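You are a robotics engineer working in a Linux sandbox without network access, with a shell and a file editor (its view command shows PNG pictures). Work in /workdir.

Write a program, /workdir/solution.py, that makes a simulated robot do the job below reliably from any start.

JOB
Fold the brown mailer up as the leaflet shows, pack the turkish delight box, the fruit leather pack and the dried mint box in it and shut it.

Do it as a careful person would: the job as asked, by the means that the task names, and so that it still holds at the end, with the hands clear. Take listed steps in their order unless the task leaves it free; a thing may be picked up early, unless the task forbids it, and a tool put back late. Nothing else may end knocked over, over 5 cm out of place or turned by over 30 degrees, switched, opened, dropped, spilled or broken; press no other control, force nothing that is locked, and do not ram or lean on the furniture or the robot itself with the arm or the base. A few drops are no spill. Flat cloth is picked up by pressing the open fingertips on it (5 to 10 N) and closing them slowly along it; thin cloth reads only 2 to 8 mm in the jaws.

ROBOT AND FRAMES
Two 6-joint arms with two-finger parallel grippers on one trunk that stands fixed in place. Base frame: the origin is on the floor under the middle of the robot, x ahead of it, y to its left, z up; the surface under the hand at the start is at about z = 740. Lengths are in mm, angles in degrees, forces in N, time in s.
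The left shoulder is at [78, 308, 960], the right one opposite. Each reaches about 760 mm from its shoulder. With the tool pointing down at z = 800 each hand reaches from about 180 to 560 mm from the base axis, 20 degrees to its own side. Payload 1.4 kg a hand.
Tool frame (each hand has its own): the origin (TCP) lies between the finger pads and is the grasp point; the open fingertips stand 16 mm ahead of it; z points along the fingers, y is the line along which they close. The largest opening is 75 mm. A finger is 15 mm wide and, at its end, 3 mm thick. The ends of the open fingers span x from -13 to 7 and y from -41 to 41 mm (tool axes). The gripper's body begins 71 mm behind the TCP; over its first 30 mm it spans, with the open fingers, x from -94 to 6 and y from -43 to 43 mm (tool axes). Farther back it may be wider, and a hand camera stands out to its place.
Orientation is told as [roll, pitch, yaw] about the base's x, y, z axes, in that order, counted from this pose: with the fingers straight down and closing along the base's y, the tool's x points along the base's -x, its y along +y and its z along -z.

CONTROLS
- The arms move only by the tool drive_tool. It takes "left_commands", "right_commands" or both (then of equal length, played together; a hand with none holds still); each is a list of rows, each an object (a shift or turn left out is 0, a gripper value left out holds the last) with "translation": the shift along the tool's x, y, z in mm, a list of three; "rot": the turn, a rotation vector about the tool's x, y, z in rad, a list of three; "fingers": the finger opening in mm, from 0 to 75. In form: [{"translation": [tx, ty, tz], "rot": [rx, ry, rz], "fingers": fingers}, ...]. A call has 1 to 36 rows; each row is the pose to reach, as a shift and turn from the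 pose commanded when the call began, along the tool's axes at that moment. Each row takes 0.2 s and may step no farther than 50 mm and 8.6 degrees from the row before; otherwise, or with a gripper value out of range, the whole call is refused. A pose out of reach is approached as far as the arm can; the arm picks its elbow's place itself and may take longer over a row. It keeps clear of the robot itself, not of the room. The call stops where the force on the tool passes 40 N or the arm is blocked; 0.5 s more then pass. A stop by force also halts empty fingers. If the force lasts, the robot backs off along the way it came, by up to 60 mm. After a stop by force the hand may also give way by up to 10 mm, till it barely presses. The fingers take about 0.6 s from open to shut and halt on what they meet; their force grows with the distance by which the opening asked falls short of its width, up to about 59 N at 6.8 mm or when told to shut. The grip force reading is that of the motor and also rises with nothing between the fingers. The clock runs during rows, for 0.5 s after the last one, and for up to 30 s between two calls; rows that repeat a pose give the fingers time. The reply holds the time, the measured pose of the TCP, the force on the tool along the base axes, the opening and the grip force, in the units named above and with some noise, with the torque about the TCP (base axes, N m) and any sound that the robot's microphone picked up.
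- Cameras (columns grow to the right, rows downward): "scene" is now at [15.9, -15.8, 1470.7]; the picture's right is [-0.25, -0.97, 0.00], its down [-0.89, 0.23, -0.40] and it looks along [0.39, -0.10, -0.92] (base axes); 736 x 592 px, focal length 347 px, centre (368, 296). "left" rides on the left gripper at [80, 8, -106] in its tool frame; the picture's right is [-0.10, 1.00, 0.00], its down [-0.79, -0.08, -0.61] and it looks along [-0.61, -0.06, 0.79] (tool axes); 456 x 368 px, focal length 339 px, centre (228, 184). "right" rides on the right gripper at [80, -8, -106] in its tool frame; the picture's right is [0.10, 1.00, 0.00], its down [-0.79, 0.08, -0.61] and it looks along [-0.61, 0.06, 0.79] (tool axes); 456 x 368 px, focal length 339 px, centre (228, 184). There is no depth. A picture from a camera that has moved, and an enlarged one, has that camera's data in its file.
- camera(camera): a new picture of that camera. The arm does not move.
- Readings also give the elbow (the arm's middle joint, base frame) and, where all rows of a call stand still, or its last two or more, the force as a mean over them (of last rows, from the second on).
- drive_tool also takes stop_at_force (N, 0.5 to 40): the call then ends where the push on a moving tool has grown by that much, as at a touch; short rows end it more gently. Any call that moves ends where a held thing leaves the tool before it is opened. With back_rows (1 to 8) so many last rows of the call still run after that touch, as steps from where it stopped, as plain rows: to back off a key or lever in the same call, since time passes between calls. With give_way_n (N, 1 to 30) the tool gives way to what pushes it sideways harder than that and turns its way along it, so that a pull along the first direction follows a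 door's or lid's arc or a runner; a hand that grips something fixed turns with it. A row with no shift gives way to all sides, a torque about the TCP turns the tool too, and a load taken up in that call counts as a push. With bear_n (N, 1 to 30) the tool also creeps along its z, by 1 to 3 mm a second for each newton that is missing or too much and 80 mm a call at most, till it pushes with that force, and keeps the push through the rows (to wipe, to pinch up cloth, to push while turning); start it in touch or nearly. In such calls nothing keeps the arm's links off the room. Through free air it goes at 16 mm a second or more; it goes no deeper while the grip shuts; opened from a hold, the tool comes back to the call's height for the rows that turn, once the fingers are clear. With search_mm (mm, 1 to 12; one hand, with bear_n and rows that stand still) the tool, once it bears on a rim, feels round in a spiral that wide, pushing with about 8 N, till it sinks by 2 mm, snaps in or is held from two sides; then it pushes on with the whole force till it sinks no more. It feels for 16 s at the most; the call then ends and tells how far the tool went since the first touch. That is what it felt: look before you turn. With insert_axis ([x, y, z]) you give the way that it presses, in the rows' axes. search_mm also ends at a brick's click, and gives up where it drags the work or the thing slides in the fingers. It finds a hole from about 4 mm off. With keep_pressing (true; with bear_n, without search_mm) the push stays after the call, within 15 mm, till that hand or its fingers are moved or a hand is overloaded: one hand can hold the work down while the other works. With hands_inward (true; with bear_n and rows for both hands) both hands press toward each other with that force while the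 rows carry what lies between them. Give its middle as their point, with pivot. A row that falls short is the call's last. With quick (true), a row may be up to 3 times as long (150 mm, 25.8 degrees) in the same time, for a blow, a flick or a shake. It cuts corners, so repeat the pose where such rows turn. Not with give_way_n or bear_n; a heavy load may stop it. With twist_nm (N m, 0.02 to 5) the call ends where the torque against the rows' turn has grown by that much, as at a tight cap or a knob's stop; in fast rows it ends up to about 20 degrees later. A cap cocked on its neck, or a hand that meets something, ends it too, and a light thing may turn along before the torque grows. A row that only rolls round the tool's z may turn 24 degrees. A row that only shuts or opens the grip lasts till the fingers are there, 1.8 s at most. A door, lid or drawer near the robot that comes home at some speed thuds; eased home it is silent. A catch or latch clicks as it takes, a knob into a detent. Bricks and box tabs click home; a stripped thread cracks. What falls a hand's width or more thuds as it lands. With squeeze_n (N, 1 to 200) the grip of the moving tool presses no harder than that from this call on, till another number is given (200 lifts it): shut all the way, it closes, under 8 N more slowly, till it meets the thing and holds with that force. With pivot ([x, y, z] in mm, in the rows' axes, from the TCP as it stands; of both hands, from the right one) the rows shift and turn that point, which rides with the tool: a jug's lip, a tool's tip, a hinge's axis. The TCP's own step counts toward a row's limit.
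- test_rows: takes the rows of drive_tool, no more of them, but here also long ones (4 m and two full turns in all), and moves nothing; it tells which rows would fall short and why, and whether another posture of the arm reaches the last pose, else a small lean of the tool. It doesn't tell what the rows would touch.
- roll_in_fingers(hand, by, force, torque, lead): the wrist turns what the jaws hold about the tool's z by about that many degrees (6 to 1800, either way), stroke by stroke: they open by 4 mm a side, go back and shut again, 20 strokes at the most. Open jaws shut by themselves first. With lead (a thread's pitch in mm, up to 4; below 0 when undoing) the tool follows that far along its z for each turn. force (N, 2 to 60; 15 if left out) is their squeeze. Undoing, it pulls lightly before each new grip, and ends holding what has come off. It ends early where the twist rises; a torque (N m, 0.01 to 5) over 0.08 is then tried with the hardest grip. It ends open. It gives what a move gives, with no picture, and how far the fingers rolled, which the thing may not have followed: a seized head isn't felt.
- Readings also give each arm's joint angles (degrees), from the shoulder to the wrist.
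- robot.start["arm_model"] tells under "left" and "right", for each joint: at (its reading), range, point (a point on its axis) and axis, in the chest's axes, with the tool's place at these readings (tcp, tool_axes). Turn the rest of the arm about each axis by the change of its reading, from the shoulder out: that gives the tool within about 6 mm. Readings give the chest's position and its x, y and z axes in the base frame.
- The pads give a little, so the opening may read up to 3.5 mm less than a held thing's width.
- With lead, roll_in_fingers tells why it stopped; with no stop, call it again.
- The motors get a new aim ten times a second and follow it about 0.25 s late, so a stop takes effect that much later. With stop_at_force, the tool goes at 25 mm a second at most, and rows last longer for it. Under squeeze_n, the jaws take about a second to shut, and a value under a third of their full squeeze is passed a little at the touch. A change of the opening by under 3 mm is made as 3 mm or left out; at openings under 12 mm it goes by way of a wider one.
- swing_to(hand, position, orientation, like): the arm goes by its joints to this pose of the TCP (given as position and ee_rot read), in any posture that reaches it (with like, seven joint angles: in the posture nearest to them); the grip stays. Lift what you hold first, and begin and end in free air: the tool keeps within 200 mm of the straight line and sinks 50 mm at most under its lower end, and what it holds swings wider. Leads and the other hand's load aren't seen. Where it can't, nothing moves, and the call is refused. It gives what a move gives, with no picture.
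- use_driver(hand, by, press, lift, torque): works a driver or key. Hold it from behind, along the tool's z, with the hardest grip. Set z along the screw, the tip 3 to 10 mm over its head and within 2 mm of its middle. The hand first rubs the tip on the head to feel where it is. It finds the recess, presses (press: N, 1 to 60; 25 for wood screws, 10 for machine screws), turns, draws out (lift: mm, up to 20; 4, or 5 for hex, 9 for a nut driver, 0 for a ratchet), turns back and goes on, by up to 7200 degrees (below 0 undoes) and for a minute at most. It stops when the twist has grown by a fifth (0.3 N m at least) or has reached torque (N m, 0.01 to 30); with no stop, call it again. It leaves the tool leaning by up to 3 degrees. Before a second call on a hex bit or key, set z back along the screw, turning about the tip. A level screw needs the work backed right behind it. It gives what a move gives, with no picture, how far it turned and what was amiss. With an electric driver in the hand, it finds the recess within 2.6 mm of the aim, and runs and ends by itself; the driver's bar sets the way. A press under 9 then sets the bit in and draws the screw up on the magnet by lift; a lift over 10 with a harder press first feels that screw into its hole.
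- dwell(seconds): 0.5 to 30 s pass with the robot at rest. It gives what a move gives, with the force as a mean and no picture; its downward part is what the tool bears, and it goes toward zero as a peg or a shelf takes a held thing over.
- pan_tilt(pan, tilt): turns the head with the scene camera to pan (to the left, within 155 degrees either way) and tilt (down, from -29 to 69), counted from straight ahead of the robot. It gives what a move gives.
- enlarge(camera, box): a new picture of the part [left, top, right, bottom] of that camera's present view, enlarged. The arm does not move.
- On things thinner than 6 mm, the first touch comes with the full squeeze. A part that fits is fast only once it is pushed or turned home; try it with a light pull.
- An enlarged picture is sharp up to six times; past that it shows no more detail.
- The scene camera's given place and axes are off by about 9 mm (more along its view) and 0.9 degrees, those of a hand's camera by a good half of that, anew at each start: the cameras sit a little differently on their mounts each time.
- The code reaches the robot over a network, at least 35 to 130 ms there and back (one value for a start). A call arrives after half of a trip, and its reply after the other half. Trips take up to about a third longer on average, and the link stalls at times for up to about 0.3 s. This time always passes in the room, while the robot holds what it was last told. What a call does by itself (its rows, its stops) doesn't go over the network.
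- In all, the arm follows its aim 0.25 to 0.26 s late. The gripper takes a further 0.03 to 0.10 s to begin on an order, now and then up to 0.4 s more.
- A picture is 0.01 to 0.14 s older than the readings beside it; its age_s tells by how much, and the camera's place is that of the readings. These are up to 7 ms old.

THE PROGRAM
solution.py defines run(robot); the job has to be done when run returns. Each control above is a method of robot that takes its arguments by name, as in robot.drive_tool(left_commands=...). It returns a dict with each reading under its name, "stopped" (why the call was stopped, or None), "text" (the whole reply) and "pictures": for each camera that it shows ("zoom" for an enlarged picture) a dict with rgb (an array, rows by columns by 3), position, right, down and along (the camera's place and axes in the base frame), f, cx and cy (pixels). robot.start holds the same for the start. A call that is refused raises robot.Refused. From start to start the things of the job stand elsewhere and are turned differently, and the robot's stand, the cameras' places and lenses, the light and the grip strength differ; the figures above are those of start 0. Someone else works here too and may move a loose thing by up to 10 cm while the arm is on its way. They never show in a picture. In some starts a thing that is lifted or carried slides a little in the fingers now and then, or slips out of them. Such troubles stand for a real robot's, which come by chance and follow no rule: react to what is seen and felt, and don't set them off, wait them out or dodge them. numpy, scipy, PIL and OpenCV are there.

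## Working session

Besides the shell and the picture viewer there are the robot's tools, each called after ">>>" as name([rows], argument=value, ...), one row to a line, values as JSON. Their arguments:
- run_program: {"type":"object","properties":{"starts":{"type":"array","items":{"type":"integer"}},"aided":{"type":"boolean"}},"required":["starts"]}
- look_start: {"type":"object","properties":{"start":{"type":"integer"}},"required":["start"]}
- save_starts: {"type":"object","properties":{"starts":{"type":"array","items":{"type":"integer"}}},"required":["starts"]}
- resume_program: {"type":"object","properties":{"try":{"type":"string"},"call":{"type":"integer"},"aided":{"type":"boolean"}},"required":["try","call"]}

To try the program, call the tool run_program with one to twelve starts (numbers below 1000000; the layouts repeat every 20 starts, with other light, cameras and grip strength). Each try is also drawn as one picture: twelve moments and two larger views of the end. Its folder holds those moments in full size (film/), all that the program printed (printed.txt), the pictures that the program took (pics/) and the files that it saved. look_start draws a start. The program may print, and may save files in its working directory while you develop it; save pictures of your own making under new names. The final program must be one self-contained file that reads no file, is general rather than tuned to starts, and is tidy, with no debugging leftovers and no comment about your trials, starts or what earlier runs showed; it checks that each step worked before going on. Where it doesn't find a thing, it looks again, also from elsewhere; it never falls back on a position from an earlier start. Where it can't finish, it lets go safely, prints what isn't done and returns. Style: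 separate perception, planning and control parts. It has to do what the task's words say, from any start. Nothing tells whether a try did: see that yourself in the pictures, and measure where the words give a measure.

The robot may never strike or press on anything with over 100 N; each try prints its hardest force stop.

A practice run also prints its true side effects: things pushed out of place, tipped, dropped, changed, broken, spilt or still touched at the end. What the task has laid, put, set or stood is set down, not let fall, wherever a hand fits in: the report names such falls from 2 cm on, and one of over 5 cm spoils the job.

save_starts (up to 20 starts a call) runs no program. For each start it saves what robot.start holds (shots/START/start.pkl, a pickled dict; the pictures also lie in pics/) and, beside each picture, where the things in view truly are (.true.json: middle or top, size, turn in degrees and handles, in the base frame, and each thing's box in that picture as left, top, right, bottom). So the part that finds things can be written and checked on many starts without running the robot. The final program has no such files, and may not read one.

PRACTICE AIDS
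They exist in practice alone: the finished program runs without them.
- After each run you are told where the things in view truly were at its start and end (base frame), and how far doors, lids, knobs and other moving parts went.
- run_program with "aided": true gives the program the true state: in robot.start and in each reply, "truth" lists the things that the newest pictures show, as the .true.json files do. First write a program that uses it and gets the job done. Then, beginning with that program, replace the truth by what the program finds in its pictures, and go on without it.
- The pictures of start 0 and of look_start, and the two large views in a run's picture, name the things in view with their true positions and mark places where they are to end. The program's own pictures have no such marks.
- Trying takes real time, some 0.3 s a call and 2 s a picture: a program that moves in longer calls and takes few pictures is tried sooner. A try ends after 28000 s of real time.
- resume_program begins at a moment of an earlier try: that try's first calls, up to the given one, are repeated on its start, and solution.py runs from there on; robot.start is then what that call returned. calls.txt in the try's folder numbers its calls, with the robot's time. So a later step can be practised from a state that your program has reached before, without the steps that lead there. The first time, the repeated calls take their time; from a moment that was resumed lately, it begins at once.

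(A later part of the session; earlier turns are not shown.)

View /workdir/tmp/a.png

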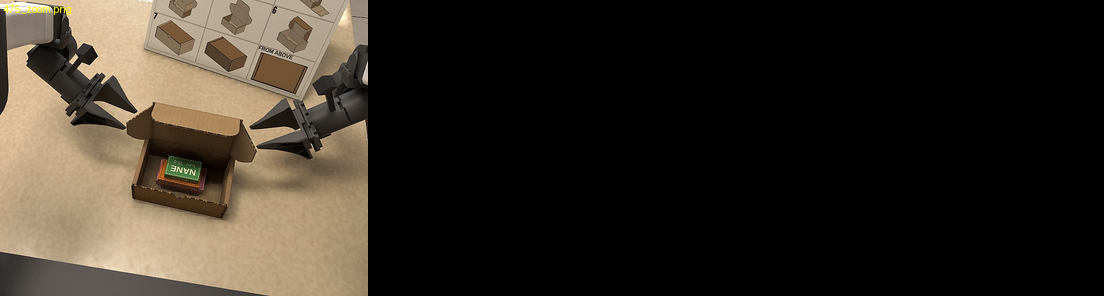

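```bash
cd /workdir && ls && ls dev && wc -l dev/*.py && cat mk.sh && cat dev/c_control.py
```

```text
__pycache__
dev
mk.sh
pics
runs
shots
solution.py
start0
tmp
z.sh
b_model.py
c_control.py
d_aid.py
e1.py
e2.py
e3.py
e4.py
f_fold.py
fake.py
geo.py
io.py
kin.py
lib0.py
mont.py
rect.py
shape.py
x.py
   76 dev/b_model.py
  234 dev/c_control.py
   42 dev/d_aid.py
   10 dev/e1.py
   17 dev/e2.py
   18 dev/e3.py
   10 dev/e4.py
  446 dev/f_fold.py
   56 dev/fake.py
   43 dev/geo.py
    5 dev/io.py
   52 dev/kin.py
   77 dev/lib0.py
   10 dev/mont.py
   15 dev/rect.py
   41 dev/shape.py
    4 dev/x.py
 1156 total
#!/bin/bash
# mk.sh file [try number, call] : builds solution.py, with the arm state of that moment
cd /workdir; cat dev/c_control.py dev/b_model.py dev/d_aid.py dev/f_fold.py "$1" > solution.py
if [ -n "$2" ]; then python3 - "$2" "$3" >> solution.py <<'P'
import sys,glob,pickle,base64
d=glob.glob(f'/workdir/runs/{sys.argv[1]}_*')[0]
t=float([l.split()[1] for l in open(d+'/calls.txt') if l.split()[0]==sys.argv[2]][0])
L=pickle.load(open(d+'/states.pkl','rb')); j=max((k for k in L if k[0]<=t+.06),key=lambda k:k[0])
print('STATES=',base64.b64encode(pickle.dumps({j:L[j]})))
P
fi
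python3 -m py_compile solution.py
import numpy as np
from collections import namedtuple
from scipy.spatial.transform import Rotation

HANDS = ('left', 'right')
SIDE = {'left': -1, 'right': 1}
OTHER = {'left': 'right', 'right': 'left'}
UP = np.array([0., 0., 1.])


def vec(*a):
    return np.array(a, float)


def unit(a):
    a = np.asarray(a, float)
    return a / np.linalg.norm(a)


def turn(axis, deg):
    return Rotation.from_rotvec(unit(axis) * np.radians(deg)).as_matrix()


def rotvec(m):
    return Rotation.from_matrix(m).as_rotvec()


def sin(deg):
    return np.sin(np.radians(deg))


def cos(deg):
    return np.cos(np.radians(deg))


def tool_axes(along, camera_side):
    """Tool orientation from the way the fingers point and the side its camera is on."""
    z = unit(along)
    x = unit(np.asarray(camera_side, float) - np.dot(camera_side, z) * z)
    return np.column_stack([x, np.cross(z, x), z])


# ---------------------------------------------------------------- kinematics

UPPER_ARM, FOREARM, WRIST_LINK, ELBOW_BEND = 264.0, 252.2, 74.0, 13.76
TIP = vec(0, 0, 16)                     # fingertips in the tool frame
WRIST = vec(-44.1, 0, -166.3)           # wrist centre in the tool frame
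POINTING_DOWN = np.diag([-1., 1., -1.])
JOINT_RANGE = np.array([[-148, 173], [-88, 118], [24, 175], [-88, 88], [2, 178], [-118, 118]], float)
JOINT_STIFFNESS = vec(80, 80, 80, 11, 11, 11)          # N m / rad
JOINT_DEAD_BAND = vec(.3, .65, .45, .4, .4, .1)        # degrees lost to friction


def shoulder(hand):
    return vec(60, -300 * SIDE[hand], 960)


def inverse(hand, tip, rot):
    """Joint angles that put the fingertips at tip, or None out of reach."""
    s = SIDE[hand]
    wrist = tip + rot @ (WRIST - TIP) - shoulder(hand)
    swing = np.degrees(np.arctan2(wrist[1], wrist[0]))
    out, across = vec(cos(swing), sin(swing), 0), vec(-sin(swing), cos(swing), 0)
    z = rot[:, 2]
    link = unit(z - (z @ across) * across)
    joint = wrist - WRIST_LINK * link
    r, h = joint @ out - 20, joint[2]
    d = np.hypot(r, h)
    if d >= UPPER_ARM + FOREARM:
        return None
    lift = 90 - np.degrees(np.arctan2(h, r) + np.arccos((UPPER_ARM ** 2 + d * d - FOREARM ** 2) / (2 * UPPER_ARM * d)))
    elbow = 180 + ELBOW_BEND - np.degrees(np.arccos((UPPER_ARM ** 2 + FOREARM ** 2 - d * d) / (2 * UPPER_ARM * FOREARM)))
    pitch = 180 - np.degrees(np.arctan2(link @ out, -link[2])) - lift - elbow
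    yaw = 90 - s * np.degrees(np.arctan2(z @ across, z @ link))
    x0 = np.cross(across, link)
    roll = s * np.degrees(np.arctan2(rot[:, 0] @ np.cross(z, x0), rot[:, 0] @ x0))
    return vec(s * swing, lift, elbow, pitch, yaw, roll)


def _point(a):
    return vec(0, a, 0) if np.ndim(a) == 0 else a


def forward(hand, q, aside=0.):
    """Fingertip place, tool orientation and the Jacobian (m / rad) of a point so far aside along the closing line."""
    s = SIDE[hand]
    out, across = vec(cos(s * q[0]), sin(s * q[0]), 0), vec(-sin(s * q[0]), cos(s * q[0]), 0)

    def link(deg):
        return sin(deg) * out + cos(deg) * UP
    base = shoulder(hand)
    lift = base + 20 * out
    elbow = lift + UPPER_ARM * link(q[1])
    pitch = elbow + FOREARM * link(q[1] + q[2] - ELBOW_BEND)
    last = link(q[1] + q[2] + q[3])
    wrist = pitch + WRIST_LINK * last
    z = cos(s * (90 - q[4])) * last + sin(s * (90 - q[4])) * across
    x0 = np.cross(across, last)
    x = cos(s * q[5]) * x0 + sin(s * q[5]) * np.cross(z, x0)
    rot = np.column_stack([x, np.cross(z, x), z])
    tip = wrist - rot @ (WRIST - TIP)
    axes = [(base, s * UP), (lift, across), (elbow, across), (pitch, across), (wrist, s * x0), (wrist, s * z)]
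    return tip, rot, np.column_stack([np.cross(a, tip + rot @ _point(aside) - o) / 1000 for o, a in axes])


def joint_margin(hand, tip, rot):
    q = inverse(hand, tip, rot)
    return -90. if q is None else min((q - JOINT_RANGE[:, 0]).min(), (JOINT_RANGE[:, 1] - q).min())


def reachable(hand, tip, rot, margin=4):
    """The orientation, leaned outward or inward as little as the arm needs to reach tip."""
    across = np.cross(tip - shoulder(hand), UP)
    for lean in sorted(np.arange(-30, 60, .5), key=abs):
        leaned = turn(across, lean) @ rot
        if joint_margin(hand, tip, leaned) >= margin:
            return leaned
    raise Failure('a place is out of reach of the %s hand: %s' % (hand, np.round(tip)))


# ------------------------------------------------------------------- control

class Failure(Exception):
    """A step that could not be done."""


Way = namedtuple('Way', 'tip rot grip force aside', defaults=(None, None, (0, 0, 0), 0.))
Way.__doc__ = 'Where the fingertips shall be, the tool orientation, the opening and the force to exert there.'


class Arms:
    """Moves the fingertips along paths, aiming off by what friction and the wanted force bend the soft joints."""

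    def __init__(self, robot):
        self.robot = robot
        self.reading = robot.start
        self.aim, self.goal, self.drift = {}, {}, {}
        for hand in HANDS:
            self.restart(hand)

    def restart(self, hand):
        self.aim[hand] = self.pose(hand)
        self.goal[hand] = Way(*self.pose(hand), self.goal[hand].grip if hand in self.goal else self.width(hand), np.zeros(3))
        self.drift[hand] = np.zeros(6)

    def pose(self, hand):
        rot = Rotation.from_euler('xyz', self.reading[hand + '_ee_rot'], degrees=True).as_matrix() @ POINTING_DOWN
        return np.array(self.reading[hand + '_position']) + rot @ TIP, rot

    def tip(self, hand):
        return self.pose(hand)[0]

    def width(self, hand):
        return float(np.clip(self.reading[hand + '_gripper_width'], 0, 75))

    def force(self, hand):
        return np.array(self.reading.get(hand + '_mean force', self.reading[hand + '_force']))

    def push(self, hand):
        """The force that the fingertips exert, reckoned from how far the joints are bent."""
        q = inverse(hand, *self.pose(hand))
        bent = inverse(hand, *self.aim[hand]) - q - self.drift[hand]
        noise = JOINT_STIFFNESS * np.radians(JOINT_DEAD_BAND + .1)
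        return np.linalg.lstsq(forward(hand, q, self.goal[hand].aside)[2].T / noise[:, None], JOINT_STIFFNESS * np.radians(bent) / noise, rcond=None)[0]

    def swing(self, hand, *ways):
        """A path through these ways along which the joints turn evenly."""
        path, a = [], self.goal[hand]
        for b in ways:
            q0, q1 = (inverse(hand, w.tip, reachable(hand, w.tip, w.rot)) for w in (a, b))
            n = int(np.abs(q1 - q0).max() / 10) + 1
            path += [Way(*forward(hand, q0 + t * (q1 - q0))[:2], b.grip) for t in np.arange(1, n) / n] + [b]
            a = b
        return path

    def _steps(self, hand, path, step):
        steps, a = [], self.goal[hand]
        for b in path:
            b = Way(np.asarray(b.tip, float), a.rot if b.rot is None else b.rot,
                    a.grip if b.grip is None else b.grip, np.asarray(b.force, float), b.aside)
            spin = rotvec(a.rot.T @ b.rot)
            n = int(np.ceil(max(1, np.linalg.norm(b.tip - a.tip) / step, np.linalg.norm(b.force - a.force) / (1 + step / 6),
                                np.degrees(np.linalg.norm(spin)) / min(7, 2 + step / 3), abs(b.grip - a.grip) / 25)))
            for t in np.arange(1, n + 1) / n:
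                steps.append(Way(a.tip + t * (b.tip - a.tip), a.rot @ Rotation.from_rotvec(t * spin).as_matrix(),
                                 a.grip + t * (b.grip - a.grip), a.force + t * (b.force - a.force), _point(a.aside) + t * (_point(b.aside) - _point(a.aside))))
            a = b
        return steps

    def _aims(self, hand, steps):
        last = self.goal[hand]
        before = inverse(hand, last.tip, reachable(hand, last.tip, last.rot, 0 if joint_margin(hand, last.tip, last.rot) < 0 else 4))
        aims, drift, (tip0, rot0) = [], self.drift[hand], self.aim[hand]
        for way in steps:
            q = inverse(hand, way.tip, reachable(hand, way.tip, way.rot))
            drift = np.clip(drift + 3 * (q - before), -JOINT_DEAD_BAND, JOINT_DEAD_BAND)
            before = q
            bend = np.degrees(forward(hand, q, way.aside)[2].T @ way.force / JOINT_STIFFNESS)
            tip, rot, _ = forward(hand, np.clip(q + drift + bend, JOINT_RANGE[:, 0] - [0, 0, 6, 0, 0, 0], JOINT_RANGE[:, 1]))
            spin = rotvec(rot0.T @ rot)
            n = int(np.ceil(max(1, np.linalg.norm(tip - tip0) / 46, np.degrees(np.linalg.norm(spin)) / 8.3)))
            for t in np.arange(1, n + 1) / n:
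                aims.append((tip0 + t * (tip - tip0), rot0 @ Rotation.from_rotvec(t * spin).as_matrix(), way, drift))
            tip0, rot0 = tip, rot
        return aims

    def move(self, paths, step=35, rest=0, **options):
        """Play {hand: [Way, ...]} at up to step mm a row, then rest for so many rows."""
        aims = {hand: self._aims(hand, self._steps(hand, path, step)) for hand, path in paths.items()}
        count = max(len(a) for a in aims.values()) + rest
        for first in range(0, count, 36):
            rows, ends = {}, {}
            for hand, a in aims.items():
                tip0, rot0 = self.aim[hand]
                chunk = [a[min(i, len(a) - 1)] for i in range(first, min(first + 36, count))]
                rows[hand + '_commands'] = [
                    {'translation': (rot0.T @ (tip - rot @ TIP - tip0) + TIP).tolist(),
                     'rot': rotvec(rot0.T @ rot).tolist(), 'fingers': float(way.grip)} for tip, rot, way, _ in chunk]
                ends[hand] = chunk[-1]
            self.reading = self.robot.drive_tool(**rows, **options)
            for hand, (tip, rot, way, drift) in ends.items():
                self.aim[hand], self.goal[hand], self.drift[hand] = (tip, rot), way, drift
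            self.after(ends)
        return self.reading

    def after(self, ends):
        text = self.reading['text']
        if self.reading['stopped'] or 'short' in text:
            print('!!!', self.reading['stopped'], [l for l in text.split('\n') if not l.startswith(('left_', 'right_', 'chest', 'head', 'time'))])
            for hand in HANDS:
                self.restart(hand)
            raise Failure('stopped')
        extra = [l for l in text.split('\n') if not l.startswith(('left', 'right', 'chest', 'head', 'time'))]
        if extra: print('   >>', extra)
```

```bash
cd /workdir && cat dev/b_model.py dev/d_aid.py
```

```text
# -------------------------------------------------------------- the mailer

CARD = 3.0
Panel = namedtuple('Panel', 'parent hinge out outline')


def _both_sides(half):
    return half + [(-u, v) for u, v in half[::-1]]


def _panels():
    """The blank laid flat: u to the right, v toward the lid. Each panel turns up about its hinge."""
    ear = [(90, 120), (118, 117.6), (142.2, 103.8), (142.2, 63.5), (138.4, 59.6), (90, 59.5)]
    wing = [(81.7, 124.4), (90, 125.6), (99.6, 129.7), (110, 136.8), (118.7, 145.6), (127.5, 156.8), (137, 170.3),
            (137, 205), (81.7, 224.4)]
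    table = {
        'base': (None, (0, 0), (0, 0), _both_sides([(93.4, -56.5), (93.4, 56.5)])),
        'front wall': ('base', (0, -56.5), (0, -1), _both_sides([(90, -56.5), (90, -121.5)])),
        'back wall': ('base', (0, 56.5), (0, 1), _both_sides([(90, 56.5), (90, 121.5)])),
        'lid': ('back wall', (0, 121.5), (0, 1), _both_sides([(81.7, 121.5), (81.7, 231.8)])),
        'tuck flap': ('lid', (0, 231.8), (0, 1), _both_sides([(77.2, 231.8), (77.2, 271), (71.5, 285), (57, 291)]))}
    for hand, s in SIDE.items():
        def side(name, parent, hinge, outline):
            table[hand + name] = (parent, (s * hinge, 0), (s, 0), [(s * u, v) for u, v in outline])
        side(' front ear', 'front wall', 90, [(u, -v) for u, v in ear])
        side(' back ear', 'back wall', 90, ear)
        side(' lid wing', 'lid', 81.7, wing)
        side(' outer wall', 'base', 93.4, [(93.4, -58), (158.3, -58), (158.3, 58), (93.4, 58)])
        side(' wall top', hand + ' outer wall', 158.3, [(158.3, -56), (165.2, -56), (165.2, 56), (158.3, 56)])
        side(' inner wall', hand + ' wall top', 165.2, [(165.2, -54), (227.5, -50.7), (227.5, 50.7), (165.2, 54)])
    return {name: Panel(parent, vec(*hinge, 0), vec(*out, 0), np.array([(u, v, 0) for u, v in outline], float))
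            for name, (parent, hinge, out, outline) in table.items()}


PANELS = _panels()


class Mailer:
    """Where the base lies and how far each crease is bent."""

    def __init__(self, origin, yaw, angles=None):
        self.origin, self.yaw, self.angles = np.asarray(origin, float), yaw, dict(angles or {})
        self.axes = turn(UP, yaw)

    def bent(self, angles):
        return Mailer(self.origin, self.yaw, {**self.angles, **angles})

    def angle(self, name):
        return self.angles.get(name, 0.)

    def place(self, name):
        """Rotation and shift that take the flat panel, with z counted from its middle layer, to its present place."""
        panel = PANELS[name]
        if panel.parent is None:
            return self.axes, self.origin + CARD / 2 * UP
        rot, shift = self.place(panel.parent)
        fold = turn(np.cross(panel.out, UP), self.angle(name))
        return rot @ fold, shift + rot @ (panel.hinge - fold @ panel.hinge)

    def on(self, name, points):
        rot, shift = self.place(name)
        return np.asarray(points, float) @ rot.T + shift

    def at(self, u, v, z):
        return self.origin + self.axes @ vec(u, v, z)

    def local(self, point):
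        return (np.asarray(point) - self.origin) @ self.axes

    def tool(self, along, camera_side):
        return self.axes @ tool_axes(along, camera_side)

    def way(self, point, rot=None, grip=None, force=(0, 0, 0), aside=0.):
        return Way(self.at(*point), rot, grip, self.axes @ vec(*force), aside)
import pickle
np.set_printoptions(precision=1, suppress=True, linewidth=200)
class Frame(Mailer):
    def __init__(s,x,y,yaw,angles=None):
        super().__init__((x,y,740),yaw,angles); s.R=s.axes; s.o=s.origin; s.P=s.at; s.inv=s.local
SHORT={'front wall':'F','back wall':'B','lid':'lid','tuck flap':'tuck'}
class Aid:
    def __init__(s,robot,arms):
        s.robot=robot; s.arms=arms; s.T={}; s.cam=None; s.note(robot.start)
    show=staticmethod(lambda n: True)
    def note(s,r):
        s.new={t['name']:t for t in r.get('truth',[])}; s.T.update(s.new)
        if 'scene' in r.get('pictures',{}): s.cam=r['pictures']['scene']
    def frame(s):
        if 'brown mailer' not in s.T: s.note(s.robot.camera(camera='scene'))
        t=s.T['brown mailer']; return Frame(t['centre'][0],t['centre'][1],t['yaw'],{n[13:]:t['now'] for n,t in s.T.items() if 'now' in t})
    def look(s,tag='',P=(0,20,50),half=120,hands=HANDS):
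        if s.cam is None: s.note(s.robot.camera(camera='scene'))
        c=s.cam; M=s.frame(); d=M.P(*P)-c['position']; z=d@c['along']; x=c['cx']+c['f']*(d@c['right'])/z; y=c['cy']+c['f']*(d@c['down'])/z
        x=np.clip(x,half,736-half); y=np.clip(y,half*.8,592-half*.8)
        s.note(s.robot.enlarge(camera='scene',box=[int(x-half),int(y-half*.8),int(x+half),int(y+half*.8)])); M=s.frame()
        A={SHORT.get(n[13:],"".join(w[0] for w in n[13:].split())):round(t["now"]) for n,t in sorted(s.new.items()) if "now" in t and abs(t["now"])>0.6 and s.show(n)}
        m=s.T['brown mailer']
        print(f"[{tag}]",' '.join(f'{k}={v}' for k,v in A.items()),'|',m['centre'],m['yaw'],m['tilt'],'|',*[f"{h[0]}:{M.inv(s.arms.tip(h))} e{M.R.T@(s.arms.tip(h)-s.arms.goal[h].tip)} w{s.arms.width(h)} F{M.R.T@s.arms.push(h)}" for h in hands])
        return M
    def side(s,h): s.robot.enlarge(camera=h,box=[100,100,380,324])
import base64
class DevArms(Arms):
    """keeps its state by time so that a resumed try knows the commanded pose"""
    def __init__(s,robot):
        super().__init__(robot); s.log={}
        t=robot.start['time_s']
        if t>0:
            k=(tuple(robot.start['left_position']),tuple(robot.start['right_position']))
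            L=pickle.loads(base64.b64decode(STATES)); j=min(L,key=lambda j:abs(j[0]-t)+np.abs(np.array(j[1:])-k).sum())
            s.aim,g,s.drift,s.extra=L[j]; s.goal={h:Way(*w) for h,w in g.items()}; print('state',j[0],t,np.abs(np.array(j[1:])-k).max().round(2))
    extra=None
    def after(s,ends):
        r=s.reading
        s.log[(round(r['time_s'],1),tuple(r['left_position']),tuple(r['right_position']))]=(dict(s.aim),{h:tuple(w) for h,w in s.goal.items()},dict(s.drift),s.extra)
        pickle.dump(s.log,open('states.pkl','wb'))
        super().after(ends)
```

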